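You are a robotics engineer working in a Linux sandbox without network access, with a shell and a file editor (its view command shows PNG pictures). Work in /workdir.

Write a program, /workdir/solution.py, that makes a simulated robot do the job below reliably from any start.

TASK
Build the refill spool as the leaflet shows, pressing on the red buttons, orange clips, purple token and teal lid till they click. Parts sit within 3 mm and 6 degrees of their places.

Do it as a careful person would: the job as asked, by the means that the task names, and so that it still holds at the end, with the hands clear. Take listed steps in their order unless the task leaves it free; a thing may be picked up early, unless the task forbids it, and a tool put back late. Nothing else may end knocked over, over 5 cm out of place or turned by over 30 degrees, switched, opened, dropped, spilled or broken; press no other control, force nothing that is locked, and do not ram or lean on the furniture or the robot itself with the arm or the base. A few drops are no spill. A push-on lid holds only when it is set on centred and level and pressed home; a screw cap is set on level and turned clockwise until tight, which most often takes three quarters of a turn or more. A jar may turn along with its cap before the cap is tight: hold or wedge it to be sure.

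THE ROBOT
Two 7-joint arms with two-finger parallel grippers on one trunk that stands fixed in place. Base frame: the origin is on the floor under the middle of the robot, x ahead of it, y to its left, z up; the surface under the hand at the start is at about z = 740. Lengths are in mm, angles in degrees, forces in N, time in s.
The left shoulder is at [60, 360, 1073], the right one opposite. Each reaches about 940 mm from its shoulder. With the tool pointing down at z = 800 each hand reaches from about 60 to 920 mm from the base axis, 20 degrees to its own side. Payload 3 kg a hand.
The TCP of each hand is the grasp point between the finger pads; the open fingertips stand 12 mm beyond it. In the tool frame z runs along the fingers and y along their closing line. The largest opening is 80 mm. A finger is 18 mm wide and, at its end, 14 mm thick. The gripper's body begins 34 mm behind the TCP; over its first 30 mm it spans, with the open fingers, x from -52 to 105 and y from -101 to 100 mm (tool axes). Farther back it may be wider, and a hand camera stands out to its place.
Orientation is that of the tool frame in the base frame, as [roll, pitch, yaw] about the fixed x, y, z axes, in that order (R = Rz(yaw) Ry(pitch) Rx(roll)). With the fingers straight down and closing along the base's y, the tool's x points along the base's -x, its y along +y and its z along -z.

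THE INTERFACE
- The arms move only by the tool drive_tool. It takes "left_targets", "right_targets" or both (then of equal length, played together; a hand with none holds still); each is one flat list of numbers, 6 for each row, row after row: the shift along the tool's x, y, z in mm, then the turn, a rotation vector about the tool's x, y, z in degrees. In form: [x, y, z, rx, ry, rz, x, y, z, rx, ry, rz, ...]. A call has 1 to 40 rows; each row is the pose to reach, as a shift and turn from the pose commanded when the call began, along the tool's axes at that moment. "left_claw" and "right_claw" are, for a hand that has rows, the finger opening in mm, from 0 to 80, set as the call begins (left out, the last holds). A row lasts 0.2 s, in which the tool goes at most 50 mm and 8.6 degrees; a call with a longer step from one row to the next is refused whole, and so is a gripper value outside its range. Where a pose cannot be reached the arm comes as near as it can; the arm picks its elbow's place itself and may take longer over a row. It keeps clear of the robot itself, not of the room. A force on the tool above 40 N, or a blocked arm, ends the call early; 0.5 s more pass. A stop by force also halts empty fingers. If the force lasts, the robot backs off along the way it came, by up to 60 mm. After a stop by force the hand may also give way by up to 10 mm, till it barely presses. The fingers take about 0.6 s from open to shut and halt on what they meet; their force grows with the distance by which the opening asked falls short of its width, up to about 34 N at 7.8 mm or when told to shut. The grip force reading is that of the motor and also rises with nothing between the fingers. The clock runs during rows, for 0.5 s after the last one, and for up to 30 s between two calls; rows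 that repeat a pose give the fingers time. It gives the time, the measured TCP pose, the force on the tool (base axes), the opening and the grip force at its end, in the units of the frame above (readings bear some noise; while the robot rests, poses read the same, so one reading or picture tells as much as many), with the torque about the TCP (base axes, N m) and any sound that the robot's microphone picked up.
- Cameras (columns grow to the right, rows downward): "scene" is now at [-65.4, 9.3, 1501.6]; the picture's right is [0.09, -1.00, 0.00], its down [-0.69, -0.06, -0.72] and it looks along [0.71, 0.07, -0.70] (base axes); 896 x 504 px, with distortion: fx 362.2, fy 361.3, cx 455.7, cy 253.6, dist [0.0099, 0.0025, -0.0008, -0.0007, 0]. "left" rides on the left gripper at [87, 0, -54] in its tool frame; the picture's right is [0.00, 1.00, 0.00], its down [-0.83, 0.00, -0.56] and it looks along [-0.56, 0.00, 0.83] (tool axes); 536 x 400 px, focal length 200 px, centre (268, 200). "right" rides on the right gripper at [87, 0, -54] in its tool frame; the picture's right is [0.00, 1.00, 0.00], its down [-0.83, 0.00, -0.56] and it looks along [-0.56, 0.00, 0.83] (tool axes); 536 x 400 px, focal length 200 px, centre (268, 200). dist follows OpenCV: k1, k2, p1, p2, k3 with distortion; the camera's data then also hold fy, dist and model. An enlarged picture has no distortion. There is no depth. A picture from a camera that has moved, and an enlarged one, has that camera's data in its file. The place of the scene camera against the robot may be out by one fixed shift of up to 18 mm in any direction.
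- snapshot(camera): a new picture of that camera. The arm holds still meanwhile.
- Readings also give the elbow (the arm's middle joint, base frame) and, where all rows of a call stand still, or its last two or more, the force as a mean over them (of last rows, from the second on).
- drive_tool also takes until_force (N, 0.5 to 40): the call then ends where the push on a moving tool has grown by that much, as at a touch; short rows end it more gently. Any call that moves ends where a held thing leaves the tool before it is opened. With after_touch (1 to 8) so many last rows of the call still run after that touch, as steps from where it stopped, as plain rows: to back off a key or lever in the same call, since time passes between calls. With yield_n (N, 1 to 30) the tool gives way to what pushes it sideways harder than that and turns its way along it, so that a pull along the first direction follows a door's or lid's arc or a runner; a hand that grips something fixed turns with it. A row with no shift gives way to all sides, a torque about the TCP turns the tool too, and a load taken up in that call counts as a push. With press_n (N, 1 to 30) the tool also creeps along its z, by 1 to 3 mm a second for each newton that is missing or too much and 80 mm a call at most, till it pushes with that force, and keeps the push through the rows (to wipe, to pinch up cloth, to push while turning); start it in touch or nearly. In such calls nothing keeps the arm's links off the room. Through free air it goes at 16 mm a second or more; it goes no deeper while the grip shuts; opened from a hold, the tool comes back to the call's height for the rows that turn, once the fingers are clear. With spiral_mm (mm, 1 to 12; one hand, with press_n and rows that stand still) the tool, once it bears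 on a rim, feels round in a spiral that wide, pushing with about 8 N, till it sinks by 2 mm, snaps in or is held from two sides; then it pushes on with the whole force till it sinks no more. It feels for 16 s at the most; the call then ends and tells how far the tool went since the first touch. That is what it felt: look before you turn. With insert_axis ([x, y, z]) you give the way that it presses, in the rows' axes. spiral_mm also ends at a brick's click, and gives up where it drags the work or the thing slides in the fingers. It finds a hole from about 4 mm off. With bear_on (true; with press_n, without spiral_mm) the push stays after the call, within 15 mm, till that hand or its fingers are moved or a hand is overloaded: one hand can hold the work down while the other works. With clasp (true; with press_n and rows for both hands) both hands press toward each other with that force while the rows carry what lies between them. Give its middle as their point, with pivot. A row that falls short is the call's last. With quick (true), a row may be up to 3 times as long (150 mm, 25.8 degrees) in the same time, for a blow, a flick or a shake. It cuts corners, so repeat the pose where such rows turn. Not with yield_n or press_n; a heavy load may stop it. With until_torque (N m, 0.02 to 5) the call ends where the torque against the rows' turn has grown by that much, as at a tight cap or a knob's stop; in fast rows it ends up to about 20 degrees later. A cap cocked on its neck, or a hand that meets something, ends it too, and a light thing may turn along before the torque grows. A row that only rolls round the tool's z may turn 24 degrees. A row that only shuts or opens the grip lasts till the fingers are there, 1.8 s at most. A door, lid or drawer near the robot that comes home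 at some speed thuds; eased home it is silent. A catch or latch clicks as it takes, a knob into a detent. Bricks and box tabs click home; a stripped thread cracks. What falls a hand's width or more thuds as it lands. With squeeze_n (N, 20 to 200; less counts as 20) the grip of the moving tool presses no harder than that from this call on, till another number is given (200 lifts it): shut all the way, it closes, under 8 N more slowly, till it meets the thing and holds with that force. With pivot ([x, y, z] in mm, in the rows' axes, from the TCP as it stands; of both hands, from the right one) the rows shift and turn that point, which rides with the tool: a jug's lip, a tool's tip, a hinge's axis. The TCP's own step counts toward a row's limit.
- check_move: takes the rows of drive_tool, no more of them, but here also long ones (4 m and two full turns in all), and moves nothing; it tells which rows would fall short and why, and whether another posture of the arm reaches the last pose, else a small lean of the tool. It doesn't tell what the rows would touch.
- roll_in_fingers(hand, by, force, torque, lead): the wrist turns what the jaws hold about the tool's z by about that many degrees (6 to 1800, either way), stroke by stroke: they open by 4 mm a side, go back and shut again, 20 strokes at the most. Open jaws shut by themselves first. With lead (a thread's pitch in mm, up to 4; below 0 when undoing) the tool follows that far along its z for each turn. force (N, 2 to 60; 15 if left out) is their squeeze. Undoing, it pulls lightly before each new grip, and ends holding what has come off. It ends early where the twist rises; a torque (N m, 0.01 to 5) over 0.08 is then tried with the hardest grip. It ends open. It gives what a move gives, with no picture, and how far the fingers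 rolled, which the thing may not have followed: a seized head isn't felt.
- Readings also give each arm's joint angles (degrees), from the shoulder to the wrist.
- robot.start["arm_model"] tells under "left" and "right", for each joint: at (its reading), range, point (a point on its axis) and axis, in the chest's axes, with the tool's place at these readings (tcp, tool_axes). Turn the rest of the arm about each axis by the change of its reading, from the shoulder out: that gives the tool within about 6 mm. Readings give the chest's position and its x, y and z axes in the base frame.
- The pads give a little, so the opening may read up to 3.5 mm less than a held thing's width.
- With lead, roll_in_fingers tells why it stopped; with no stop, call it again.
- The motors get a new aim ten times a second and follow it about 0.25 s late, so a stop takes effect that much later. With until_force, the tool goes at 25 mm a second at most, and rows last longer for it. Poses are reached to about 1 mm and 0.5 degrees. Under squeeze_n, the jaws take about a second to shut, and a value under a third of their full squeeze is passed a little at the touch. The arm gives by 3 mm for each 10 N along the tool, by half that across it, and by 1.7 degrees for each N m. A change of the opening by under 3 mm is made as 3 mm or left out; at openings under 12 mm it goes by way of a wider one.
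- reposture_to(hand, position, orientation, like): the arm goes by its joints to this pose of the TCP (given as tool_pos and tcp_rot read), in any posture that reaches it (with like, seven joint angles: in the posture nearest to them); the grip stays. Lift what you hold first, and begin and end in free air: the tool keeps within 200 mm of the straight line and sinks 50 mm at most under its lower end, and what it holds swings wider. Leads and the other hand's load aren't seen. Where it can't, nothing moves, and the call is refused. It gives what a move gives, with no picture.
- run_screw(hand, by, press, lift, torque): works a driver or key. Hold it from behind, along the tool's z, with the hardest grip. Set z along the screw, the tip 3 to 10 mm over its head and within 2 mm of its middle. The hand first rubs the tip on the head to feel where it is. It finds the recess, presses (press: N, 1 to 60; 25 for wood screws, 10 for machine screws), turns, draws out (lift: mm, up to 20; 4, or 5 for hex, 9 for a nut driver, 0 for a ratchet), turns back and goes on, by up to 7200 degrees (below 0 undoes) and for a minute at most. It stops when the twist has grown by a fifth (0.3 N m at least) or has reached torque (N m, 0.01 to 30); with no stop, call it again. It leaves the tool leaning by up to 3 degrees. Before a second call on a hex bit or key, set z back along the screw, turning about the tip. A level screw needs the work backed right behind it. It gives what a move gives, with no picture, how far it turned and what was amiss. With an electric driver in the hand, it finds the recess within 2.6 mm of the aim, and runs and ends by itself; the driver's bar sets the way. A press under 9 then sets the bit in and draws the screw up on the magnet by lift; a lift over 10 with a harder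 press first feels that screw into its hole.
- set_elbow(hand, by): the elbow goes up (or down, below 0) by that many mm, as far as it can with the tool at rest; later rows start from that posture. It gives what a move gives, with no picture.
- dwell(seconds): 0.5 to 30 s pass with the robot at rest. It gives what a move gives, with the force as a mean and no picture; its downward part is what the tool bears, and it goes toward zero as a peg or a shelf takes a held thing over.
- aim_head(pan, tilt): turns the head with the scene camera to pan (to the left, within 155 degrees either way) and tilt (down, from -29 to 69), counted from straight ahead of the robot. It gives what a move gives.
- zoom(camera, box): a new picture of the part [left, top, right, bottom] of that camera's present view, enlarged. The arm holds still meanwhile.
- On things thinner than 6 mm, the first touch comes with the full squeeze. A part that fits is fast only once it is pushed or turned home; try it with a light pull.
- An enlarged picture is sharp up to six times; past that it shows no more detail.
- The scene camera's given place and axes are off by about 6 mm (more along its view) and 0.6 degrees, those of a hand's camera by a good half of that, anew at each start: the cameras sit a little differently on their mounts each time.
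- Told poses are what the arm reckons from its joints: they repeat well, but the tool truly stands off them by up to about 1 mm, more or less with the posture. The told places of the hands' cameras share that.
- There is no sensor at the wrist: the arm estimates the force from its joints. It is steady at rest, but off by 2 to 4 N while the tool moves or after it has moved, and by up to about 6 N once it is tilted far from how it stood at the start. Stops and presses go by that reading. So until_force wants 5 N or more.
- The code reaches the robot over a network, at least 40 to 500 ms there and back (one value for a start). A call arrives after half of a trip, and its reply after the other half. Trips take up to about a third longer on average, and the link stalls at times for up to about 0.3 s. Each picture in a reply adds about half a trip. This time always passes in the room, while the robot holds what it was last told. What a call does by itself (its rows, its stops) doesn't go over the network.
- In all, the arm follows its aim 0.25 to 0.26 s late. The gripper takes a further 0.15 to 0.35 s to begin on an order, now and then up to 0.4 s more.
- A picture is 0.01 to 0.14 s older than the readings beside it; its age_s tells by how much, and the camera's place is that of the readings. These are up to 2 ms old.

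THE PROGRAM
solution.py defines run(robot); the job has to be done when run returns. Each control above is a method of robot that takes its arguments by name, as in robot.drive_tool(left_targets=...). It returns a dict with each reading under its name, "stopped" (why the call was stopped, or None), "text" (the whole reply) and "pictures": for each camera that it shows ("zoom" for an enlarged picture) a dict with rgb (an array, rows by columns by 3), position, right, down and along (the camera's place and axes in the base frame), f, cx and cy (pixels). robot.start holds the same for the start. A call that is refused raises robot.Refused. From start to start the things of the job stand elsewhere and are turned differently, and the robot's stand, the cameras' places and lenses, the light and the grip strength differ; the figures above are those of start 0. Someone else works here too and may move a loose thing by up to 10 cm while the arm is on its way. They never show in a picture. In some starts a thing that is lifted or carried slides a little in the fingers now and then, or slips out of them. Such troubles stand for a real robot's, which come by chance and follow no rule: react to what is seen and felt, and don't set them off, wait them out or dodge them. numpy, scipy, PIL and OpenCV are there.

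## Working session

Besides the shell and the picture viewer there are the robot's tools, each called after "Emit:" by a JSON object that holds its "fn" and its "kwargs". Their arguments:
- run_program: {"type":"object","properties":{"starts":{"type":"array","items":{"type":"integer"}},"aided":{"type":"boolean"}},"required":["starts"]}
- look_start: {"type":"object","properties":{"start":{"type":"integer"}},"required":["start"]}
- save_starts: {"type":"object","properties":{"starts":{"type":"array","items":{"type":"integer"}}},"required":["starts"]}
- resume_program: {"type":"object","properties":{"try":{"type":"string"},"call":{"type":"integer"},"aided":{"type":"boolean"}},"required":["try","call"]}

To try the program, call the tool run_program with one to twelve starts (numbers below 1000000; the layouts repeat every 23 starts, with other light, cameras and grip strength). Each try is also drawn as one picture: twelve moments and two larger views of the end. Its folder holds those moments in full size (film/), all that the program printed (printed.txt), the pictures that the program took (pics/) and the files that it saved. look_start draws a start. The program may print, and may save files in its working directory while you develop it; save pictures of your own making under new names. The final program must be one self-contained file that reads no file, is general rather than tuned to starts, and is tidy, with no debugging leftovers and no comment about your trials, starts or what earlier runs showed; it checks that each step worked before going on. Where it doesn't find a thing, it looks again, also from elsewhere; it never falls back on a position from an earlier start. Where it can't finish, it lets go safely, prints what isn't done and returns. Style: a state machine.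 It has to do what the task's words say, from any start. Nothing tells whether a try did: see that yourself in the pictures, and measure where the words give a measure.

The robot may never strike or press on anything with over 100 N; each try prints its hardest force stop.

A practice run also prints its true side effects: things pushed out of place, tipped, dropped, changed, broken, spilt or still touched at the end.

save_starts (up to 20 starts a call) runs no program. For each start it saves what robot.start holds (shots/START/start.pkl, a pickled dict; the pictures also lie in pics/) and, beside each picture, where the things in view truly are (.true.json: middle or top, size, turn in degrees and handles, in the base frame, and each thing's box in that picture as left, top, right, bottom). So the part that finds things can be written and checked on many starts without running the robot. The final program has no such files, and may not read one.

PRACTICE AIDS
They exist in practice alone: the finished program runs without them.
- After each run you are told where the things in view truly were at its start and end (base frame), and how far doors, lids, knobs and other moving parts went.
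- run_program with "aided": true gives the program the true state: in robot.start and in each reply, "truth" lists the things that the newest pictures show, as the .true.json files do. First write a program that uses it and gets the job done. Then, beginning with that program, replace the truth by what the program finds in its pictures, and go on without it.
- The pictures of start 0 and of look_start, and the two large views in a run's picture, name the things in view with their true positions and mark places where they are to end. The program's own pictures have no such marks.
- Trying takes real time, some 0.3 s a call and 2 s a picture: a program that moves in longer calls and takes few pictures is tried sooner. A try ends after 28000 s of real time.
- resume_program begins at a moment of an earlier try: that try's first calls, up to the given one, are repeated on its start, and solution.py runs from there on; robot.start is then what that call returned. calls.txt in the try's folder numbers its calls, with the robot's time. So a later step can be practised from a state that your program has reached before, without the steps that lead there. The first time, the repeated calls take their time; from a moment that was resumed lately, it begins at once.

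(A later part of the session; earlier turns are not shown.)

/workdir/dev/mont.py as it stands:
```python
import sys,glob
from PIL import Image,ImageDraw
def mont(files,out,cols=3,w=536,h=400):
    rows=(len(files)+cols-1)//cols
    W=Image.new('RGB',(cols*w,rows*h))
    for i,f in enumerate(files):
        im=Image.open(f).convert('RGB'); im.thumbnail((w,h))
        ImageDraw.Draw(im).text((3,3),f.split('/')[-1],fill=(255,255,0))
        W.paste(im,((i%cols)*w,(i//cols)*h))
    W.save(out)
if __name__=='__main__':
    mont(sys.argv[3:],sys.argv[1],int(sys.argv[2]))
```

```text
truly, at the start (base frame, mm): post flange middle [793.0, 67.0, 771.0], turned -86.0 degrees; hub stave middle [666.0, 225.0, 763.0], turned -91.0 degrees; hub stave middle [713.0, 349.0, 763.0], turned -54.0 degrees; hub stave middle [602.0, 372.0, 763.0], turned -101.0 degrees; hub stave middle [678.0, 439.0, 763.0], turned -104.0 degrees; refill coil middle [849.0, 291.0, 762.0], turned -85.0 degrees; collar flange middle [819.0, -141.0, 748.0], turned -88.0 degrees; drier sleeve middle [802.0, 517.0, 771.0], turned -68.0 degrees; silica gel cartridge middle [892.0, 490.0, 766.0], turned -100.0 degrees; lock button middle [600.0, 136.0, 746.0], turned -82.0 degrees; lock button middle [590.0, -28.0, 746.0], turned -92.0 degrees; lock button middle [677.0, -163.0, 746.0], turned -116.0 degrees; lock button middle [623.0, -45.0, 746.0], turned -61.0 degrees; vented lid middle [923.0, -296.0, 746.0], turned -88.0 degrees; strand clip middle [701.0, -270.0, 746.0], turned -99.0 degrees; strand clip middle [658.0, -287.0, 746.0], turned -82.0 degrees
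truly, at the end (base frame, mm): post flange middle [793.0, 67.0, 771.0], turned -86.0 degrees; hub stave middle [666.0, 225.0, 763.0], turned -91.0 degrees; hub stave middle [713.0, 349.0, 763.0], turned -54.0 degrees; hub stave middle [602.0, 372.0, 763.0], turned -101.0 degrees; hub stave middle [678.0, 439.0, 763.0], turned -104.0 degrees; refill coil middle [849.0, 291.0, 762.0], turned -85.0 degrees; collar flange middle [819.0, -141.0, 748.0], turned -88.0 degrees; drier sleeve middle [802.0, 517.0, 771.0], turned -68.0 degrees; silica gel cartridge middle [892.0, 490.0, 766.0], turned -100.0 degrees; lock button middle [600.0, 136.0, 746.0], turned -82.0 degrees; lock button middle [590.0, -28.0, 746.0], turned -92.0 degrees; lock button middle [677.0, -163.0, 746.0], turned -116.0 degrees; lock button middle [623.0, -45.0, 746.0], turned -61.0 degrees; vented lid middle [923.0, -296.0, 746.0], turned -88.0 degrees; strand clip middle [701.0, -270.0, 746.0], turned -99.0 degrees; strand clip middle [658.0, -287.0, 746.0], turned -82.0 degrees
t: 3.5
left_tool_pos: [378.8, 560.7, 1000.3]
left_tcp_rot: [-179.9, 0.1, 179.9]
left_contact_force: [-1.7, -2.5, -3.2]
left_ft_torque: [0.26, -0.29, 0.13]
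left_width: 80.0
left_gripper_force: 0.1
left_joint angles: [-11.8, -26.2, -21.0, 155.0, -11.6, 50.2, -23.3]
left_elbow: [-15.0, 375.2, 1391.0]
right_tool_pos: [380.2, -520.3, 1000.0]
right_tcp_rot: [179.9, 0.1, -180.0]
right_contact_force: [1.8, 0.3, 0.0]
right_ft_torque: [-0.08, 0.35, 0.08]
right_width: 80.0
right_gripper_force: 0.2
right_joint angles: [-11.3, -29.3, -16.0, 158.1, -9.8, 50.6, -19.0]
right_elbow: [-28.0, -366.1, 1387.0]
left joints allow a turn about the tool's z of: [220.0, -200.0]
right joints allow a turn about the tool's z of: [190.0, -230.0]
chest position: [-0.2, -0.0, 1072.8]
chest axes: [[1.0, -0.0001, 0.0001], [0.0001, 1.0, 0.0], [-0.0001, 0.0, 1.0]]
head pan, tilt: [7.0, 43.3]
{'position': array([ -64.8,   12.1, 1503. ]), 'right': array([ 0.1211, -0.9926,  0.    ]), 'down': array([-0.6813, -0.0831, -0.7273]), 'along': array([ 0.7219,  0.0881, -0.6863]), 'f': 308.1, 'cx': 455.7, 'cy': 253.6, 'fy': 307.3, 'dist': array([ 0.0099,  0.0025, -0.0008, -0.0007,  0.    ]), 'model': 'radial', 'age_s': 0.098} ['stopped', 'text', 'taken', 'pictures']
[280, 190, 468, 299] (506, 896, 3) 1426.4 824.1 294.8
[447, 199, 639, 316] (506, 896, 3) 1328.0 72.7 235.7

start 4: the program ran to its end; ended at 5 s after 4 calls; force stops 0; side effects: none; picture: runs/007_start4/film.png
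truly, at the start (base frame, mm): post flange middle [794.0, 89.0, 771.0], turned -99.0 degrees; hub stave middle [646.0, 187.0, 763.0], turned -69.0 degrees; hub stave middle [625.0, 258.0, 763.0], turned -75.0 degrees; hub stave middle [653.0, 336.0, 763.0], turned -103.0 degrees; hub stave middle [673.0, 477.0, 763.0], turned -115.0 degrees; refill coil middle [859.0, 292.0, 762.0], turned -87.0 degrees; collar flange middle [782.0, -138.0, 748.0], turned -102.0 degrees; drier sleeve middle [758.0, 440.0, 771.0], turned -126.0 degrees; silica gel cartridge middle [867.0, 522.0, 766.0], turned -94.0 degrees; lock button middle [631.0, 66.0, 746.0], turned -85.0 degrees; lock button middle [643.0, 2.0, 746.0], turned -83.0 degrees; lock button middle [649.0, -141.0, 746.0], turned -66.0 degrees; lock button middle [605.0, -58.0, 746.0], turned -78.0 degrees; vented lid middle [796.0, -343.0, 746.0], turned -60.0 degrees; strand clip middle [705.0, -275.0, 746.0], turned -113.0 degrees; strand clip middle [661.0, -298.0, 746.0], turned -60.0 degrees
truly, at the end (base frame, mm): post flange middle [794.0, 89.0, 771.0], turned -99.0 degrees; hub stave middle [646.0, 187.0, 763.0], turned -69.0 degrees; hub stave middle [625.0, 258.0, 763.0], turned -75.0 degrees; hub stave middle [653.0, 336.0, 763.0], turned -103.0 degrees; hub stave middle [673.0, 477.0, 763.0], turned -115.0 degrees; refill coil middle [859.0, 292.0, 762.0], turned -87.0 degrees; collar flange middle [782.0, -138.0, 748.0], turned -102.0 degrees; drier sleeve middle [758.0, 440.0, 771.0], turned -126.0 degrees; silica gel cartridge middle [867.0, 522.0, 766.0], turned -94.0 degrees; lock button middle [631.0, 66.0, 746.0], turned -85.0 degrees; lock button middle [643.0, 2.0, 746.0], turned -83.0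 degrees; lock button middle [649.0, -141.0, 746.0], turned -66.0 degrees; lock button middle [605.0, -58.0, 746.0], turned -78.0 degrees; vented lid middle [796.0, -343.0, 746.0], turned -60.0 degrees; strand clip middle [705.0, -275.0, 746.0], turned -113.0 degrees; strand clip middle [661.0, -298.0, 746.0], turned -60.0 degrees
t: 3.5
left_tool_pos: [379.9, 560.0, 1000.1]
left_tcp_rot: [-179.8, 0.1, 180.0]
left_contact_force: [0.9, 0.8, -1.3]
left_ft_torque: [-0.17, 0.09, 0.05]
left_width: 79.9
left_gripper_force: 0.0
left_joint angles: [-13.5, -25.7, -19.1, 154.9, -10.4, 50.1, -24.1]
left_elbow: [-11.0, 371.1, 1392.3]
right_tool_pos: [379.4, -520.7, 1000.2]
right_tcp_rot: [179.8, 0.1, 180.0]
right_contact_force: [0.5, 0.3, 0.1]
right_ft_torque: [0.03, 0.2, 0.11]
right_width: 79.9
right_gripper_force: 0.0
right_joint angles: [-7.3, -30.1, -20.3, 158.1, -12.7, 51.1, -17.0]
right_elbow: [-34.0, -377.1, 1385.0]
left joints allow a turn about the tool's z of: [220.0, -200.0]
right joints allow a turn about the tool's z of: [190.0, -230.0]
chest position: [-0.1, -0.1, 1073.0]
chest axes: [[1.0, 0.0, 0.0], [0.0, 1.0, 0.0001], [0.0, -0.0001, 1.0]]
head pan, tilt: [3.6, 43.0]
{'position': array([ -63.9,    6.3, 1503.7]), 'right': array([ 0.063, -0.998,  0.   ]), 'down': array([-0.6802, -0.0429, -0.7318]), 'along': array([ 0.7303,  0.0461, -0.6816]), 'f': 339.1, 'cx': 455.7, 'cy': 253.6, 'fy': 338.2, 'dist': array([ 0.0099,  0.0025, -0.0008, -0.0007,  0.    ]), 'model': 'radial', 'age_s': 0.021} ['stopped', 'text', 'taken', 'pictures']
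[241, 191, 451, 307] (506, 896, 3) 1455.8 916.2 272.5
[431, 196, 639, 316] (506, 896, 3) 1425.7 115.3 242.5

start 5: the program ran to its end; ended at 4 s after 4 calls; force stops 0; side effects: none; picture: runs/007_start5/film.png
truly, at the start (base frame, mm): post flange middle [787.0, 117.0, 771.0], turned -99.0 degrees; hub stave middle [617.0, 247.0, 763.0], turned -93.0 degrees; hub stave middle [638.0, 173.0, 763.0], turned -63.0 degrees; hub stave middle [613.0, 332.0, 763.0], turned -71.0 degrees; hub stave middle [647.0, 480.0, 763.0], turned -100.0 degrees; refill coil middle [805.0, 324.0, 762.0], turned -79.0 degrees; collar flange middle [786.0, -151.0, 748.0], turned -93.0 degrees; drier sleeve middle [755.0, 485.0, 771.0], turned -61.0 degrees; silica gel cartridge middle [858.0, 524.0, 766.0], turned -90.0 degrees; lock button middle [650.0, -20.0, 746.0], turned -89.0 degrees; lock button middle [721.0, -33.0, 746.0], turned -66.0 degrees; lock button middle [659.0, 37.0, 746.0], turned -111.0 degrees; lock button middle [588.0, -154.0, 746.0], turned -57.0 degrees; vented lid middle [932.0, -249.0, 746.0], turned -88.0 degrees; strand clip middle [665.0, -144.0, 746.0], turned -81.0 degrees; strand clip middle [629.0, -281.0, 746.0], turned -58.0 degrees
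truly, at the end (base frame, mm): post flange middle [787.0, 117.0, 771.0], turned -99.0 degrees; hub stave middle [617.0, 247.0, 763.0], turned -93.0 degrees; hub stave middle [638.0, 173.0, 763.0], turned -63.0 degrees; hub stave middle [613.0, 332.0, 763.0], turned -71.0 degrees; hub stave middle [647.0, 480.0, 763.0], turned -100.0 degrees; refill coil middle [805.0, 324.0, 762.0], turned -79.0 degrees; collar flange middle [786.0, -151.0, 748.0], turned -93.0 degrees; drier sleeve middle [755.0, 485.0, 771.0], turned -61.0 degrees; silica gel cartridge middle [858.0, 524.0, 766.0], turned -90.0 degrees; lock button middle [650.0, -20.0, 746.0], turned -89.0 degrees; lock button middle [721.0, -33.0, 746.0], turned -66.0 degrees; lock button middle [659.0, 37.0, 746.0], turned -111.0 degrees; lock button middle [588.0, -154.0, 746.0], turned -57.0 degrees; vented lid middle [932.0, -249.0, 746.0], turned -88.0 degrees; strand clip middle [665.0, -144.0, 746.0], turned -81.0 degrees; strand clip middle [629.0, -281.0, 746.0], turned -58.0 degrees
t: 3.4
left_tool_pos: [380.1, 560.0, 999.7]
left_tcp_rot: [-179.9, 0.0, 179.9]
left_contact_force: [1.0, -0.2, -0.7]
left_ft_torque: [0.05, 0.13, -0.06]
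left_width: 80.1
left_gripper_force: 0.0
left_joint angles: [-12.5, -25.8, -20.1, 154.9, -11.0, 50.1, -23.7]
left_elbow: [-11.9, 373.0, 1390.8]
right_tool_pos: [380.4, -519.5, 999.6]
right_tcp_rot: [179.9, 0.1, -180.0]
right_contact_force: [1.4, -0.2, 0.6]
right_ft_torque: [0.11, 0.13, -0.09]
right_width: 80.1
right_gripper_force: 0.1
right_joint angles: [-10.6, -29.4, -16.5, 158.2, -10.3, 50.6, -18.6]
right_elbow: [-28.9, -366.7, 1387.0]
left joints allow a turn about the tool's z of: [220.0, -200.0]
right joints allow a turn about the tool's z of: [190.0, -230.0]
chest position: [0.2, -0.1, 1073.1]
chest axes: [[1.0, 0.0, -0.0002], [0.0, 1.0, 0.0], [0.0002, 0.0, 1.0]]
head pan, tilt: [4.9, 43.4]
{'position': array([ -64.3,    8.6, 1503. ]), 'right': array([ 0.0859, -0.9963,  0.    ]), 'down': array([-0.6841, -0.059 , -0.727 ]), 'along': array([ 0.7243,  0.0624, -0.6867]), 'f': 409.7, 'cx': 455.7, 'cy': 253.6, 'fy': 408.6, 'dist': array([ 0.0099,  0.0025, -0.0008, -0.0007,  0.    ]), 'model': 'radial', 'age_s': 0.036} ['stopped', 'text', 'taken', 'pictures']
[207, 173, 459, 314] (506, 896, 3) 1464.2 884.1 288.8
[433, 181, 686, 330] (506, 896, 3) 1386.9 97.3 246.2

start 6: the program ran to its end; ended at 4 s after 4 calls; force stops 0; side effects: none; picture: runs/007_start6/film.png
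truly, at the start (base frame, mm): post flange middle [778.0, 82.0, 771.0], turned -90.0 degrees; hub stave middle [622.0, 237.0, 763.0], turned -83.0 degrees; hub stave middle [640.0, 184.0, 763.0], turned -86.0 degrees; hub stave middle [650.0, 310.0, 763.0], turned -78.0 degrees; hub stave middle [641.0, 456.0, 763.0], turned -112.0 degrees; refill coil middle [795.0, 338.0, 762.0], turned -108.0 degrees; collar flange middle [786.0, -138.0, 748.0], turned -104.0 degrees; drier sleeve middle [830.0, 526.0, 771.0], turned -61.0 degrees; silica gel cartridge middle [949.0, 398.0, 766.0], turned -97.0 degrees; lock button middle [628.0, 116.0, 746.0], turned -94.0 degrees; lock button middle [598.0, 20.0, 746.0], turned -74.0 degrees; lock button middle [656.0, 33.0, 746.0], turned -108.0 degrees; lock button middle [644.0, -111.0, 746.0], turned -102.0 degrees; vented lid middle [868.0, -321.0, 746.0], turned -60.0 degrees; strand clip middle [620.0, -160.0, 746.0], turned -88.0 degrees; strand clip middle [605.0, -215.0, 746.0], turned -94.0 degrees
truly, at the end (base frame, mm): post flange middle [778.0, 82.0, 771.0], turned -90.0 degrees; hub stave middle [622.0, 237.0, 763.0], turned -83.0 degrees; hub stave middle [640.0, 184.0, 763.0], turned -86.0 degrees; hub stave middle [650.0, 310.0, 763.0], turned -78.0 degrees; hub stave middle [641.0, 456.0, 763.0], turned -112.0 degrees; refill coil middle [795.0, 338.0, 762.0], turned -108.0 degrees; collar flange middle [786.0, -138.0, 748.0], turned -104.0 degrees; drier sleeve middle [830.0, 526.0, 771.0], turned -61.0 degrees; silica gel cartridge middle [949.0, 398.0, 766.0], turned -97.0 degrees; lock button middle [628.0, 116.0, 746.0], turned -94.0 degrees; lock button middle [598.0, 20.0, 746.0], turned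 -74.0 degrees; lock button middle [656.0, 33.0, 746.0], turned -108.0 degrees; lock button middle [644.0, -111.0, 746.0], turned -102.0 degrees; vented lid middle [868.0, -321.0, 746.0], turned -60.0 degrees; strand clip middle [620.0, -160.0, 746.0], turned -88.0 degrees; strand clip middle [605.0, -215.0, 746.0], turned -94.0 degrees
t: 3.4
left_tool_pos: [379.3, 560.1, 999.9]
left_tcp_rot: [-179.9, 0.0, 179.9]
left_contact_force: [0.3, 0.4, -0.7]
left_ft_torque: [0.09, -0.19, -0.03]
left_width: 80.1
left_gripper_force: 0.1
left_joint angles: [-13.4, -25.8, -19.1, 155.0, -10.6, 50.0, -24.1]
left_elbow: [-12.0, 371.0, 1391.1]
right_tool_pos: [380.0, -519.8, 1000.0]
right_tcp_rot: [179.9, 0.1, 180.0]
right_contact_force: [0.1, -1.2, -0.9]
right_ft_torque: [0.02, -0.09, 0.15]
right_width: 80.1
right_gripper_force: 0.1
right_joint angles: [-12.1, -29.3, -15.0, 158.2, -9.3, 50.6, -19.4]
right_elbow: [-27.9, -363.1, 1387.9]
left joints allow a turn about the tool's z of: [220.0, -200.0]
right joints allow a turn about the tool's z of: [190.0, -230.0]
chest position: [-0.0, -0.0, 1072.9]
chest axes: [[1.0, 0.0, -0.0001], [0.0, 1.0, 0.0001], [0.0001, -0.0001, 1.0]]
head pan, tilt: [4.6, 44.0]
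{'position': array([ -65.2,    8.1, 1501.9]), 'right': array([ 8.030e-02, -9.968e-01,  1.000e-04]), 'down': array([-0.6923, -0.0558, -0.7195]), 'along': array([ 0.7172,  0.0578, -0.6945]), 'f': 368.1, 'cx': 455.7, 'cy': 253.6, 'fy': 367.2, 'dist': array([ 0.0099,  0.0025, -0.0008, -0.0007,  0.    ]), 'model': 'radial', 'age_s': 0.116} ['stopped', 'text', 'taken', 'pictures']
[230, 177, 456, 304] (506, 896, 3) 1462.7 893.3 304.6
[434, 183, 660, 317] (506, 896, 3) 1386.7 104.9 266.1

start 7: the program ran to its end; ended at 4 s after 4 calls; force stops 0; side effects: none; picture: runs/007_start7/film.png
truly, at the start (base frame, mm): post flange middle [822.0, 108.0, 771.0], turned -95.0 degrees; hub stave middle [649.0, 184.0, 763.0], turned -97.0 degrees; hub stave middle [669.0, 255.0, 763.0], turned -109.0 degrees; hub stave middle [613.0, 360.0, 763.0], turned -77.0 degrees; hub stave middle [627.0, 434.0, 763.0], turned -61.0 degrees; refill coil middle [811.0, 330.0, 762.0], turned -108.0 degrees; collar flange middle [829.0, -121.0, 748.0], turned -96.0 degrees; drier sleeve middle [773.0, 510.0, 771.0], turned -80.0 degrees; silica gel cartridge middle [852.0, 510.0, 766.0], turned -106.0 degrees; lock button middle [613.0, 92.0, 746.0], turned -70.0 degrees; lock button middle [584.0, 13.0, 746.0], turned -59.0 degrees; lock button middle [635.0, 26.0, 746.0], turned -55.0 degrees; lock button middle [697.0, -111.0, 746.0], turned -94.0 degrees; vented lid middle [873.0, -299.0, 746.0], turned -88.0 degrees; strand clip middle [698.0, -254.0, 746.0], turned -52.0 degrees; strand clip middle [661.0, -162.0, 746.0], turned -54.0 degrees
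truly, at the end (base frame, mm): post flange middle [822.0, 108.0, 771.0], turned -95.0 degrees; hub stave middle [649.0, 184.0, 763.0], turned -97.0 degrees; hub stave middle [669.0, 255.0, 763.0], turned -109.0 degrees; hub stave middle [613.0, 360.0, 763.0], turned -77.0 degrees; hub stave middle [627.0, 434.0, 763.0], turned -61.0 degrees; refill coil middle [811.0, 330.0, 762.0], turned -108.0 degrees; collar flange middle [829.0, -121.0, 748.0], turned -96.0 degrees; drier sleeve middle [773.0, 510.0, 771.0], turned -80.0 degrees; silica gel cartridge middle [852.0, 510.0, 766.0], turned -106.0 degrees; lock button middle [613.0, 92.0, 746.0], turned -70.0 degrees; lock button middle [584.0, 13.0, 746.0], turned -59.0 degrees; lock button middle [635.0, 26.0, 746.0], turned -55.0 degrees; lock button middle [697.0, -111.0, 746.0], turned -94.0 degrees; vented lid middle [873.0, -299.0, 746.0], turned -88.0 degrees; strand clip middle [698.0, -254.0, 746.0], turned -52.0 degrees; strand clip middle [661.0, -162.0, 746.0], turned -54.0 degrees
t: 3.4
left_tool_pos: [379.7, 560.7, 1000.3]
left_tcp_rot: [-179.9, 0.0, -180.0]
left_contact_force: [0.2, 0.4, 0.1]
left_ft_torque: [0.1, 0.04, -0.05]
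left_width: 80.0
left_gripper_force: 0.2
left_joint angles: [-11.0, -26.0, -21.6, 154.8, -12.0, 50.3, -22.9]
left_elbow: [-13.9, 375.9, 1391.1]
right_tool_pos: [379.6, -520.7, 999.9]
right_tcp_rot: [179.8, 0.0, 180.0]
right_contact_force: [1.0, -2.3, -0.5]
right_ft_torque: [0.29, 0.14, 0.01]
right_width: 80.0
right_gripper_force: 0.0
right_joint angles: [-12.7, -29.2, -14.6, 158.1, -9.0, 50.7, -19.8]
right_elbow: [-27.0, -362.1, 1387.8]
left joints allow a turn about the tool's z of: [220.0, -200.0]
right joints allow a turn about the tool's z of: [190.0, -230.0]
chest position: [-0.2, -0.0, 1073.0]
chest axes: [[1.0, 0.0, 0.0001], [0.0, 1.0, 0.0], [-0.0001, 0.0, 1.0]]
head pan, tilt: [2.5, 42.9]
{'position': array([ -63.6,    4.3, 1503.8]), 'right': array([ 0.0429, -0.9991,  0.    ]), 'down': array([-0.6797, -0.0292, -0.7329]), 'along': array([ 0.7323,  0.0315, -0.6803]), 'f': 316.8, 'cx': 455.7, 'cy': 253.6, 'fy': 316.0, 'dist': array([ 0.0099,  0.0025, -0.0008, -0.0007,  0.    ]), 'model': 'radial', 'age_s': 0.122} ['stopped', 'text', 'taken', 'pictures']
[248, 197, 445, 304] (506, 896, 3) 1449.6 944.6 266.8
[428, 200, 621, 310] (506, 896, 3) 1452.9 133.2 246.1

start 8: the program ran to its end; ended at 4 s after 4 calls; force stops 0; side effects: none; picture: runs/007_start8/film.png
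truly, at the start (base frame, mm): post flange middle [761.0, 106.0, 771.0], turned -80.0 degrees; hub stave middle [608.0, 235.0, 763.0], turned -90.0 degrees; hub stave middle [669.0, 311.0, 763.0], turned -68.0 degrees; hub stave middle [681.0, 244.0, 763.0], turned -99.0 degrees; hub stave middle [667.0, 438.0, 763.0], turned -96.0 degrees; refill coil middle [837.0, 330.0, 762.0], turned -115.0 degrees; collar flange middle [781.0, -112.0, 748.0], turned -96.0 degrees; drier sleeve middle [749.0, 513.0, 771.0], turned -71.0 degrees; silica gel cartridge middle [864.0, 482.0, 766.0], turned -119.0 degrees; lock button middle [629.0, 110.0, 746.0], turned -59.0 degrees; lock button middle [604.0, 34.0, 746.0], turned -57.0 degrees; lock button middle [606.0, -57.0, 746.0], turned -95.0 degrees; lock button middle [649.0, -127.0, 746.0], turned -93.0 degrees; vented lid middle [821.0, -299.0, 746.0], turned -66.0 degrees; strand clip middle [610.0, -196.0, 746.0], turned -107.0 degrees; strand clip middle [604.0, -283.0, 746.0], turned -114.0 degrees
truly, at the end (base frame, mm): post flange middle [761.0, 106.0, 771.0], turned -80.0 degrees; hub stave middle [608.0, 235.0, 763.0], turned -90.0 degrees; hub stave middle [669.0, 311.0, 763.0], turned -68.0 degrees; hub stave middle [681.0, 244.0, 763.0], turned -99.0 degrees; hub stave middle [667.0, 438.0, 763.0], turned -96.0 degrees; refill coil middle [837.0, 330.0, 762.0], turned -115.0 degrees; collar flange middle [781.0, -112.0, 748.0], turned -96.0 degrees; drier sleeve middle [749.0, 513.0, 771.0], turned -71.0 degrees; silica gel cartridge middle [864.0, 482.0, 766.0], turned -119.0 degrees; lock button middle [629.0, 110.0, 746.0], turned -59.0 degrees; lock button middle [604.0, 34.0, 746.0], turned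 -57.0 degrees; lock button middle [606.0, -57.0, 746.0], turned -95.0 degrees; lock button middle [649.0, -127.0, 746.0], turned -93.0 degrees; vented lid middle [821.0, -299.0, 746.0], turned -66.0 degrees; strand clip middle [610.0, -196.0, 746.0], turned -107.0 degrees; strand clip middle [604.0, -283.0, 746.0], turned -114.0 degrees
t: 3.6
left_tool_pos: [379.7, 560.2, 1000.3]
left_tcp_rot: [-179.9, 0.0, 179.9]
left_contact_force: [2.0, -1.4, -1.3]
left_ft_torque: [0.13, 0.22, 0.02]
left_width: 80.1
left_gripper_force: 0.2
left_joint angles: [-9.1, -26.5, -23.5, 154.8, -13.2, 50.6, -22.1]
left_elbow: [-18.0, 380.8, 1389.8]
right_tool_pos: [379.5, -520.1, 1000.2]
right_tcp_rot: [179.9, 0.0, 179.9]
right_contact_force: [1.2, 0.7, 2.5]
right_ft_torque: [-0.01, 0.09, 0.02]
right_width: 80.1
right_gripper_force: 0.1
right_joint angles: [-6.2, -30.3, -21.2, 158.0, -13.5, 51.3, -16.2]
right_elbow: [-35.9, -380.1, 1385.0]
left joints allow a turn about the tool's z of: [220.0, -200.0]
right joints allow a turn about the tool's z of: [190.0, -230.0]
chest position: [0.0, -0.0, 1073.1]
chest axes: [[1.0, 0.0, 0.0], [0.0, 1.0, 0.0], [0.0, 0.0, 1.0]]
head pan, tilt: [4.9, 43.3]
{'position': array([ -64.5,    8.6, 1503. ]), 'right': array([ 0.086 , -0.9963,  0.    ]), 'down': array([-0.6838, -0.059 , -0.7272]), 'along': array([ 0.7246,  0.0625, -0.6864]), 'f': 338.4, 'cx': 455.7, 'cy': 253.6, 'fy': 337.6, 'dist': array([ 0.0099,  0.0025, -0.0008, -0.0007,  0.    ]), 'model': 'radial', 'age_s': 0.023} ['stopped', 'text', 'taken', 'pictures']
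[250, 187, 458, 304] (506, 896, 3) 1458.6 883.9 287.6
[437, 193, 646, 317] (506, 896, 3) 1376.8 99.6 247.0

start 9: the program ran to its end; ended at 6 s after 4 calls; force stops 0; side effects: none; picture: runs/007_start9/film.png
truly, at the start (base frame, mm): post flange middle [775.0, 109.0, 771.0], turned -102.0 degrees; hub stave middle [604.0, 246.0, 763.0], turned -100.0 degrees; hub stave middle [603.0, 296.0, 763.0], turned -90.0 degrees; hub stave middle [630.0, 369.0, 763.0], turned -76.0 degrees; hub stave middle [612.0, 443.0, 763.0], turned -67.0 degrees; refill coil middle [780.0, 332.0, 762.0], turned -111.0 degrees; collar flange middle [826.0, -150.0, 748.0], turned -89.0 degrees; drier sleeve middle [700.0, 492.0, 771.0], turned -69.0 degrees; silica gel cartridge middle [925.0, 393.0, 766.0], turned -108.0 degrees; lock button middle [598.0, 175.0, 746.0], turned -101.0 degrees; lock button middle [656.0, -90.0, 746.0], turned -69.0 degrees; lock button middle [610.0, -52.0, 746.0], turned -125.0 degrees; lock button middle [617.0, -98.0, 746.0], turned -119.0 degrees; vented lid middle [735.0, -338.0, 746.0], turned -96.0 degrees; strand clip middle [595.0, -167.0, 746.0], turned -111.0 degrees; strand clip middle [643.0, -229.0, 746.0], turned -74.0 degrees
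truly, at the end (base frame, mm): post flange middle [775.0, 109.0, 771.0], turned -102.0 degrees; hub stave middle [604.0, 246.0, 763.0], turned -100.0 degrees; hub stave middle [603.0, 296.0, 763.0], turned -90.0 degrees; hub stave middle [630.0, 369.0, 763.0], turned -76.0 degrees; hub stave middle [612.0, 443.0, 763.0], turned -67.0 degrees; refill coil middle [780.0, 332.0, 762.0], turned -111.0 degrees; collar flange middle [826.0, -150.0, 748.0], turned -89.0 degrees; drier sleeve middle [700.0, 492.0, 771.0], turned -69.0 degrees; silica gel cartridge middle [925.0, 393.0, 766.0], turned -108.0 degrees; lock button middle [598.0, 175.0, 746.0], turned -101.0 degrees; lock button middle [656.0, -90.0, 746.0], turned -69.0 degrees; lock button middle [610.0, -52.0, 746.0], turned -125.0 degrees; lock button middle [617.0, -98.0, 746.0], turned -119.0 degrees; vented lid middle [735.0, -338.0, 746.0], turned -96.0 degrees; strand clip middle [595.0, -167.0, 746.0], turned -111.0 degrees; strand clip middle [643.0, -229.0, 746.0], turned -74.0 degrees
t: 3.6
left_tool_pos: [379.6, 560.9, 1000.5]
left_tcp_rot: [179.9, 0.0, -180.0]
left_contact_force: [0.3, -0.5, -0.8]
left_ft_torque: [0.0, 0.07, 0.03]
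left_width: 79.9
left_gripper_force: 0.1
left_joint angles: [-14.7, -25.6, -17.8, 154.9, -10.0, 50.0, -24.4]
left_elbow: [-9.9, 368.1, 1392.0]
right_tool_pos: [380.1, -519.5, 1000.7]
right_tcp_rot: [179.9, 0.0, -180.0]
right_contact_force: [1.6, -0.4, 1.7]
right_ft_torque: [-0.02, 0.26, 0.03]
right_width: 79.9
right_gripper_force: 0.2
right_joint angles: [-9.1, -29.8, -18.1, 158.1, -11.3, 51.0, -17.8]
right_elbow: [-31.9, -370.8, 1386.0]
left joints allow a turn about the tool's z of: [220.0, -200.0]
right joints allow a turn about the tool's z of: [190.0, -230.0]
chest position: [0.1, 0.1, 1073.0]
chest axes: [[1.0, 0.0, -0.0001], [0.0, 1.0, -0.0001], [0.0001, 0.0001, 1.0]]
head pan, tilt: [2.3, 43.9]
{'position': array([ -64.7,    4. , 1502. ]), 'right': array([ 0.0402, -0.9992,  0.    ]), 'down': array([-0.693 , -0.0279, -0.7204]), 'along': array([ 0.7198,  0.029 , -0.6936]), 'f': 346.9, 'cx': 455.7, 'cy': 253.6, 'fy': 346.0, 'dist': array([ 0.0099,  0.0025, -0.0008, -0.0007,  0.    ]), 'model': 'radial', 'age_s': 0.04} ['stopped', 'text', 'taken', 'pictures']
[228, 185, 444, 302] (506, 896, 3) 1448.6 944.8 294.7
[424, 188, 635, 308] (506, 896, 3) 1458.3 138.1 276.1

start 10: the program ran to its end; ended at 4 s after 4 calls; force stops 0; side effects: none; picture: runs/007_start10/film.png
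truly, at the start (base frame, mm): post flange middle [783.0, 130.0, 771.0], turned -92.0 degrees; hub stave middle [614.0, 172.0, 763.0], turned -89.0 degrees; hub stave middle [627.0, 303.0, 763.0], turned -102.0 degrees; hub stave middle [721.0, 439.0, 763.0], turned -95.0 degrees; hub stave middle [656.0, 372.0, 763.0], turned -60.0 degrees; refill coil middle [847.0, 348.0, 762.0], turned -89.0 degrees; collar flange middle [762.0, -127.0, 748.0], turned -106.0 degrees; drier sleeve middle [735.0, 525.0, 771.0], turned -96.0 degrees; silica gel cartridge middle [825.0, 471.0, 766.0], turned -105.0 degrees; lock button middle [598.0, 132.0, 746.0], turned -74.0 degrees; lock button middle [622.0, 3.0, 746.0], turned -111.0 degrees; lock button middle [624.0, 46.0, 746.0], turned -105.0 degrees; lock button middle [603.0, -139.0, 746.0], turned -54.0 degrees; vented lid middle [903.0, -303.0, 746.0], turned -88.0 degrees; strand clip middle [595.0, -199.0, 746.0], turned -74.0 degrees; strand clip middle [763.0, -301.0, 746.0], turned -59.0 degrees
truly, at the end (base frame, mm): post flange middle [783.0, 130.0, 771.0], turned -92.0 degrees; hub stave middle [614.0, 172.0, 763.0], turned -89.0 degrees; hub stave middle [627.0, 303.0, 763.0], turned -102.0 degrees; hub stave middle [721.0, 439.0, 763.0], turned -95.0 degrees; hub stave middle [656.0, 372.0, 763.0], turned -60.0 degrees; refill coil middle [847.0, 348.0, 762.0], turned -89.0 degrees; collar flange middle [762.0, -127.0, 748.0], turned -106.0 degrees; drier sleeve middle [735.0, 525.0, 771.0], turned -96.0 degrees; silica gel cartridge middle [825.0, 471.0, 766.0], turned -105.0 degrees; lock button middle [598.0, 132.0, 746.0], turned -74.0 degrees; lock button middle [622.0, 3.0, 746.0], turned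 -111.0 degrees; lock button middle [624.0, 46.0, 746.0], turned -105.0 degrees; lock button middle [603.0, -139.0, 746.0], turned -54.0 degrees; vented lid middle [903.0, -303.0, 746.0], turned -88.0 degrees; strand clip middle [595.0, -199.0, 746.0], turned -74.0 degrees; strand clip middle [763.0, -301.0, 746.0], turned -59.0 degrees
t: 3.4
left_tool_pos: [379.5, 560.2, 1000.0]
left_tcp_rot: [-179.9, 0.1, 180.0]
left_contact_force: [0.5, -1.9, 1.0]
left_ft_torque: [0.28, -0.19, 0.09]
left_width: 80.0
left_gripper_force: 0.0
left_joint angles: [-15.3, -25.6, -17.3, 155.1, -9.4, 49.9, -24.9]
left_elbow: [-9.9, 366.0, 1392.0]
right_tool_pos: [380.3, -520.3, 999.6]
right_tcp_rot: [179.9, -0.1, 179.9]
right_contact_force: [0.3, 2.4, -0.1]
right_ft_torque: [-0.3, 0.15, 0.1]
right_width: 80.0
right_gripper_force: 0.1
right_joint angles: [-4.1, -30.4, -23.4, 157.8, -14.7, 51.5, -15.1]
right_elbow: [-37.0, -386.0, 1384.2]
left joints allow a turn about the tool's z of: [220.0, -200.0]
right joints allow a turn about the tool's z of: [190.0, -230.0]
chest position: [0.1, 0.1, 1073.2]
chest axes: [[1.0, 0.0, -0.0002], [0.0, 1.0, 0.0], [0.0002, 0.0, 1.0]]
head pan, tilt: [5.2, 45.0]
{'position': array([ -66.3,    8.9, 1500.1]), 'right': array([ 0.0909, -0.9959,  0.    ]), 'down': array([-0.7042, -0.0643, -0.7071]), 'along': array([ 0.7042,  0.0643, -0.7071]), 'f': 319.9, 'cx': 455.7, 'cy': 253.6, 'fy': 319.1, 'dist': array([ 0.0099,  0.0025, -0.0008, -0.0007,  0.    ]), 'model': 'radial', 'age_s': 0.022} ['stopped', 'text', 'taken', 'pictures']
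[263, 179, 459, 290] (506, 896, 3) 1454.6 876.3 339.4
[439, 186, 636, 304] (506, 896, 3) 1367.9 98.9 289.3

start 11: the program ran to its end; ended at 5 s after 4 calls; force stops 0; side effects: none; picture: runs/007_start11/film.png
truly, at the start (base frame, mm): post flange middle [764.0, 91.0, 771.0], turned -112.0 degrees; hub stave middle [614.0, 254.0, 763.0], turned -112.0 degrees; hub stave middle [596.0, 314.0, 763.0], turned -84.0 degrees; hub stave middle [722.0, 444.0, 763.0], turned -88.0 degrees; hub stave middle [649.0, 361.0, 763.0], turned -93.0 degrees; refill coil middle [787.0, 329.0, 762.0], turned -96.0 degrees; collar flange middle [803.0, -144.0, 748.0], turned -85.0 degrees; drier sleeve middle [731.0, 508.0, 771.0], turned -117.0 degrees; silica gel cartridge middle [936.0, 502.0, 766.0], turned -116.0 degrees; lock button middle [593.0, 132.0, 746.0], turned -97.0 degrees; lock button middle [591.0, 72.0, 746.0], turned -68.0 degrees; lock button middle [595.0, -10.0, 746.0], turned -115.0 degrees; lock button middle [621.0, -144.0, 746.0], turned -120.0 degrees; vented lid middle [897.0, -326.0, 746.0], turned -70.0 degrees; strand clip middle [586.0, -227.0, 746.0], turned -115.0 degrees; strand clip middle [673.0, -199.0, 746.0], turned -113.0 degrees
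truly, at the end (base frame, mm): post flange middle [764.0, 91.0, 771.0], turned -112.0 degrees; hub stave middle [614.0, 254.0, 763.0], turned -112.0 degrees; hub stave middle [596.0, 314.0, 763.0], turned -84.0 degrees; hub stave middle [722.0, 444.0, 763.0], turned -88.0 degrees; hub stave middle [649.0, 361.0, 763.0], turned -93.0 degrees; refill coil middle [787.0, 329.0, 762.0], turned -96.0 degrees; collar flange middle [803.0, -144.0, 748.0], turned -85.0 degrees; drier sleeve middle [731.0, 508.0, 771.0], turned -117.0 degrees; silica gel cartridge middle [936.0, 502.0, 766.0], turned -116.0 degrees; lock button middle [593.0, 132.0, 746.0], turned -97.0 degrees; lock button middle [591.0, 72.0, 746.0], turned -68.0 degrees; lock button middle [595.0, -10.0, 746.0], turned -115.0 degrees; lock button middle [621.0, -144.0, 746.0], turned -120.0 degrees; vented lid middle [897.0, -326.0, 746.0], turned -70.0 degrees; strand clip middle [586.0, -227.0, 746.0], turned -115.0 degrees; strand clip middle [673.0, -199.0, 746.0], turned -113.0 degrees
t: 3.5
left_tool_pos: [379.8, 560.4, 1000.5]
left_tcp_rot: [-179.9, 0.1, 179.9]
left_contact_force: [1.4, 1.3, -0.2]
left_ft_torque: [-0.24, 0.14, -0.12]
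left_width: 80.0
left_gripper_force: 0.0
left_joint angles: [-13.2, -25.8, -19.4, 154.9, -10.7, 50.1, -23.9]
left_elbow: [-12.1, 371.1, 1391.0]
right_tool_pos: [379.1, -520.4, 1000.4]
right_tcp_rot: [179.8, 0.1, -180.0]
right_contact_force: [1.0, -1.0, -0.3]
right_ft_torque: [0.06, 0.18, -0.14]
right_width: 80.0
right_gripper_force: 0.0
right_joint angles: [-9.6, -29.8, -17.9, 158.2, -11.1, 51.0, -18.2]
right_elbow: [-31.9, -370.1, 1386.0]
left joints allow a turn about the tool's z of: [220.0, -200.0]
right joints allow a turn about the tool's z of: [190.0, -230.0]
chest position: [0.1, 0.2, 1072.9]
chest axes: [[1.0, 0.0, -0.0001], [0.0, 1.0, 0.0001], [0.0001, -0.0001, 1.0]]
head pan, tilt: [2.8, 44.5]
{'position': array([ -65.4,    4.9, 1501. ]), 'right': array([ 0.0497, -0.9988,  0.    ]), 'down': array([-0.7006, -0.0348, -0.7127]), 'along': array([ 0.7118,  0.0354, -0.7014]), 'f': 348.7, 'cx': 455.7, 'cy': 253.6, 'fy': 347.8, 'dist': array([ 0.0099,  0.0025, -0.0008, -0.0007,  0.    ]), 'model': 'radial', 'age_s': 0.09} ['stopped', 'text', 'taken', 'pictures']
[230, 179, 447, 297] (506, 896, 3) 1448.6 931.8 317.6
[427, 183, 639, 305] (506, 896, 3) 1442.9 128.6 292.3
```

```bash
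cd /workdir; ls runs/007_start0/pics; cat runs/007_start0/pics/003_zoom.json; python3 - <<'EOF'
import sys; sys.path.insert(0,'dev')
from mont import mont
mont([f'runs/007_start{k}/pics/00{j}_zoom.png' for k in (0,1,2,3,4,5,6,7,8,9,10,11) for j in (3,4)],'pics/m1.png',4,500,283)
EOF
```

```text
000_left.json
000_left.png
000_right.json
000_right.png
000_scene.json
000_scene.png
002_scene.json
002_scene.png
003_zoom.json
003_zoom.png
004_zoom.json
004_zoom.png
{"position": [-65.4, 9.3, 1501.6], "right": [0.0934, -0.9956, 0.0], "down": [-0.694, -0.0651, -0.717], "along": [0.7138, 0.0669, -0.6971], "f": 1450.3, "cx": 870.9, "cy": 315.3, "age_s": 0.045}
```

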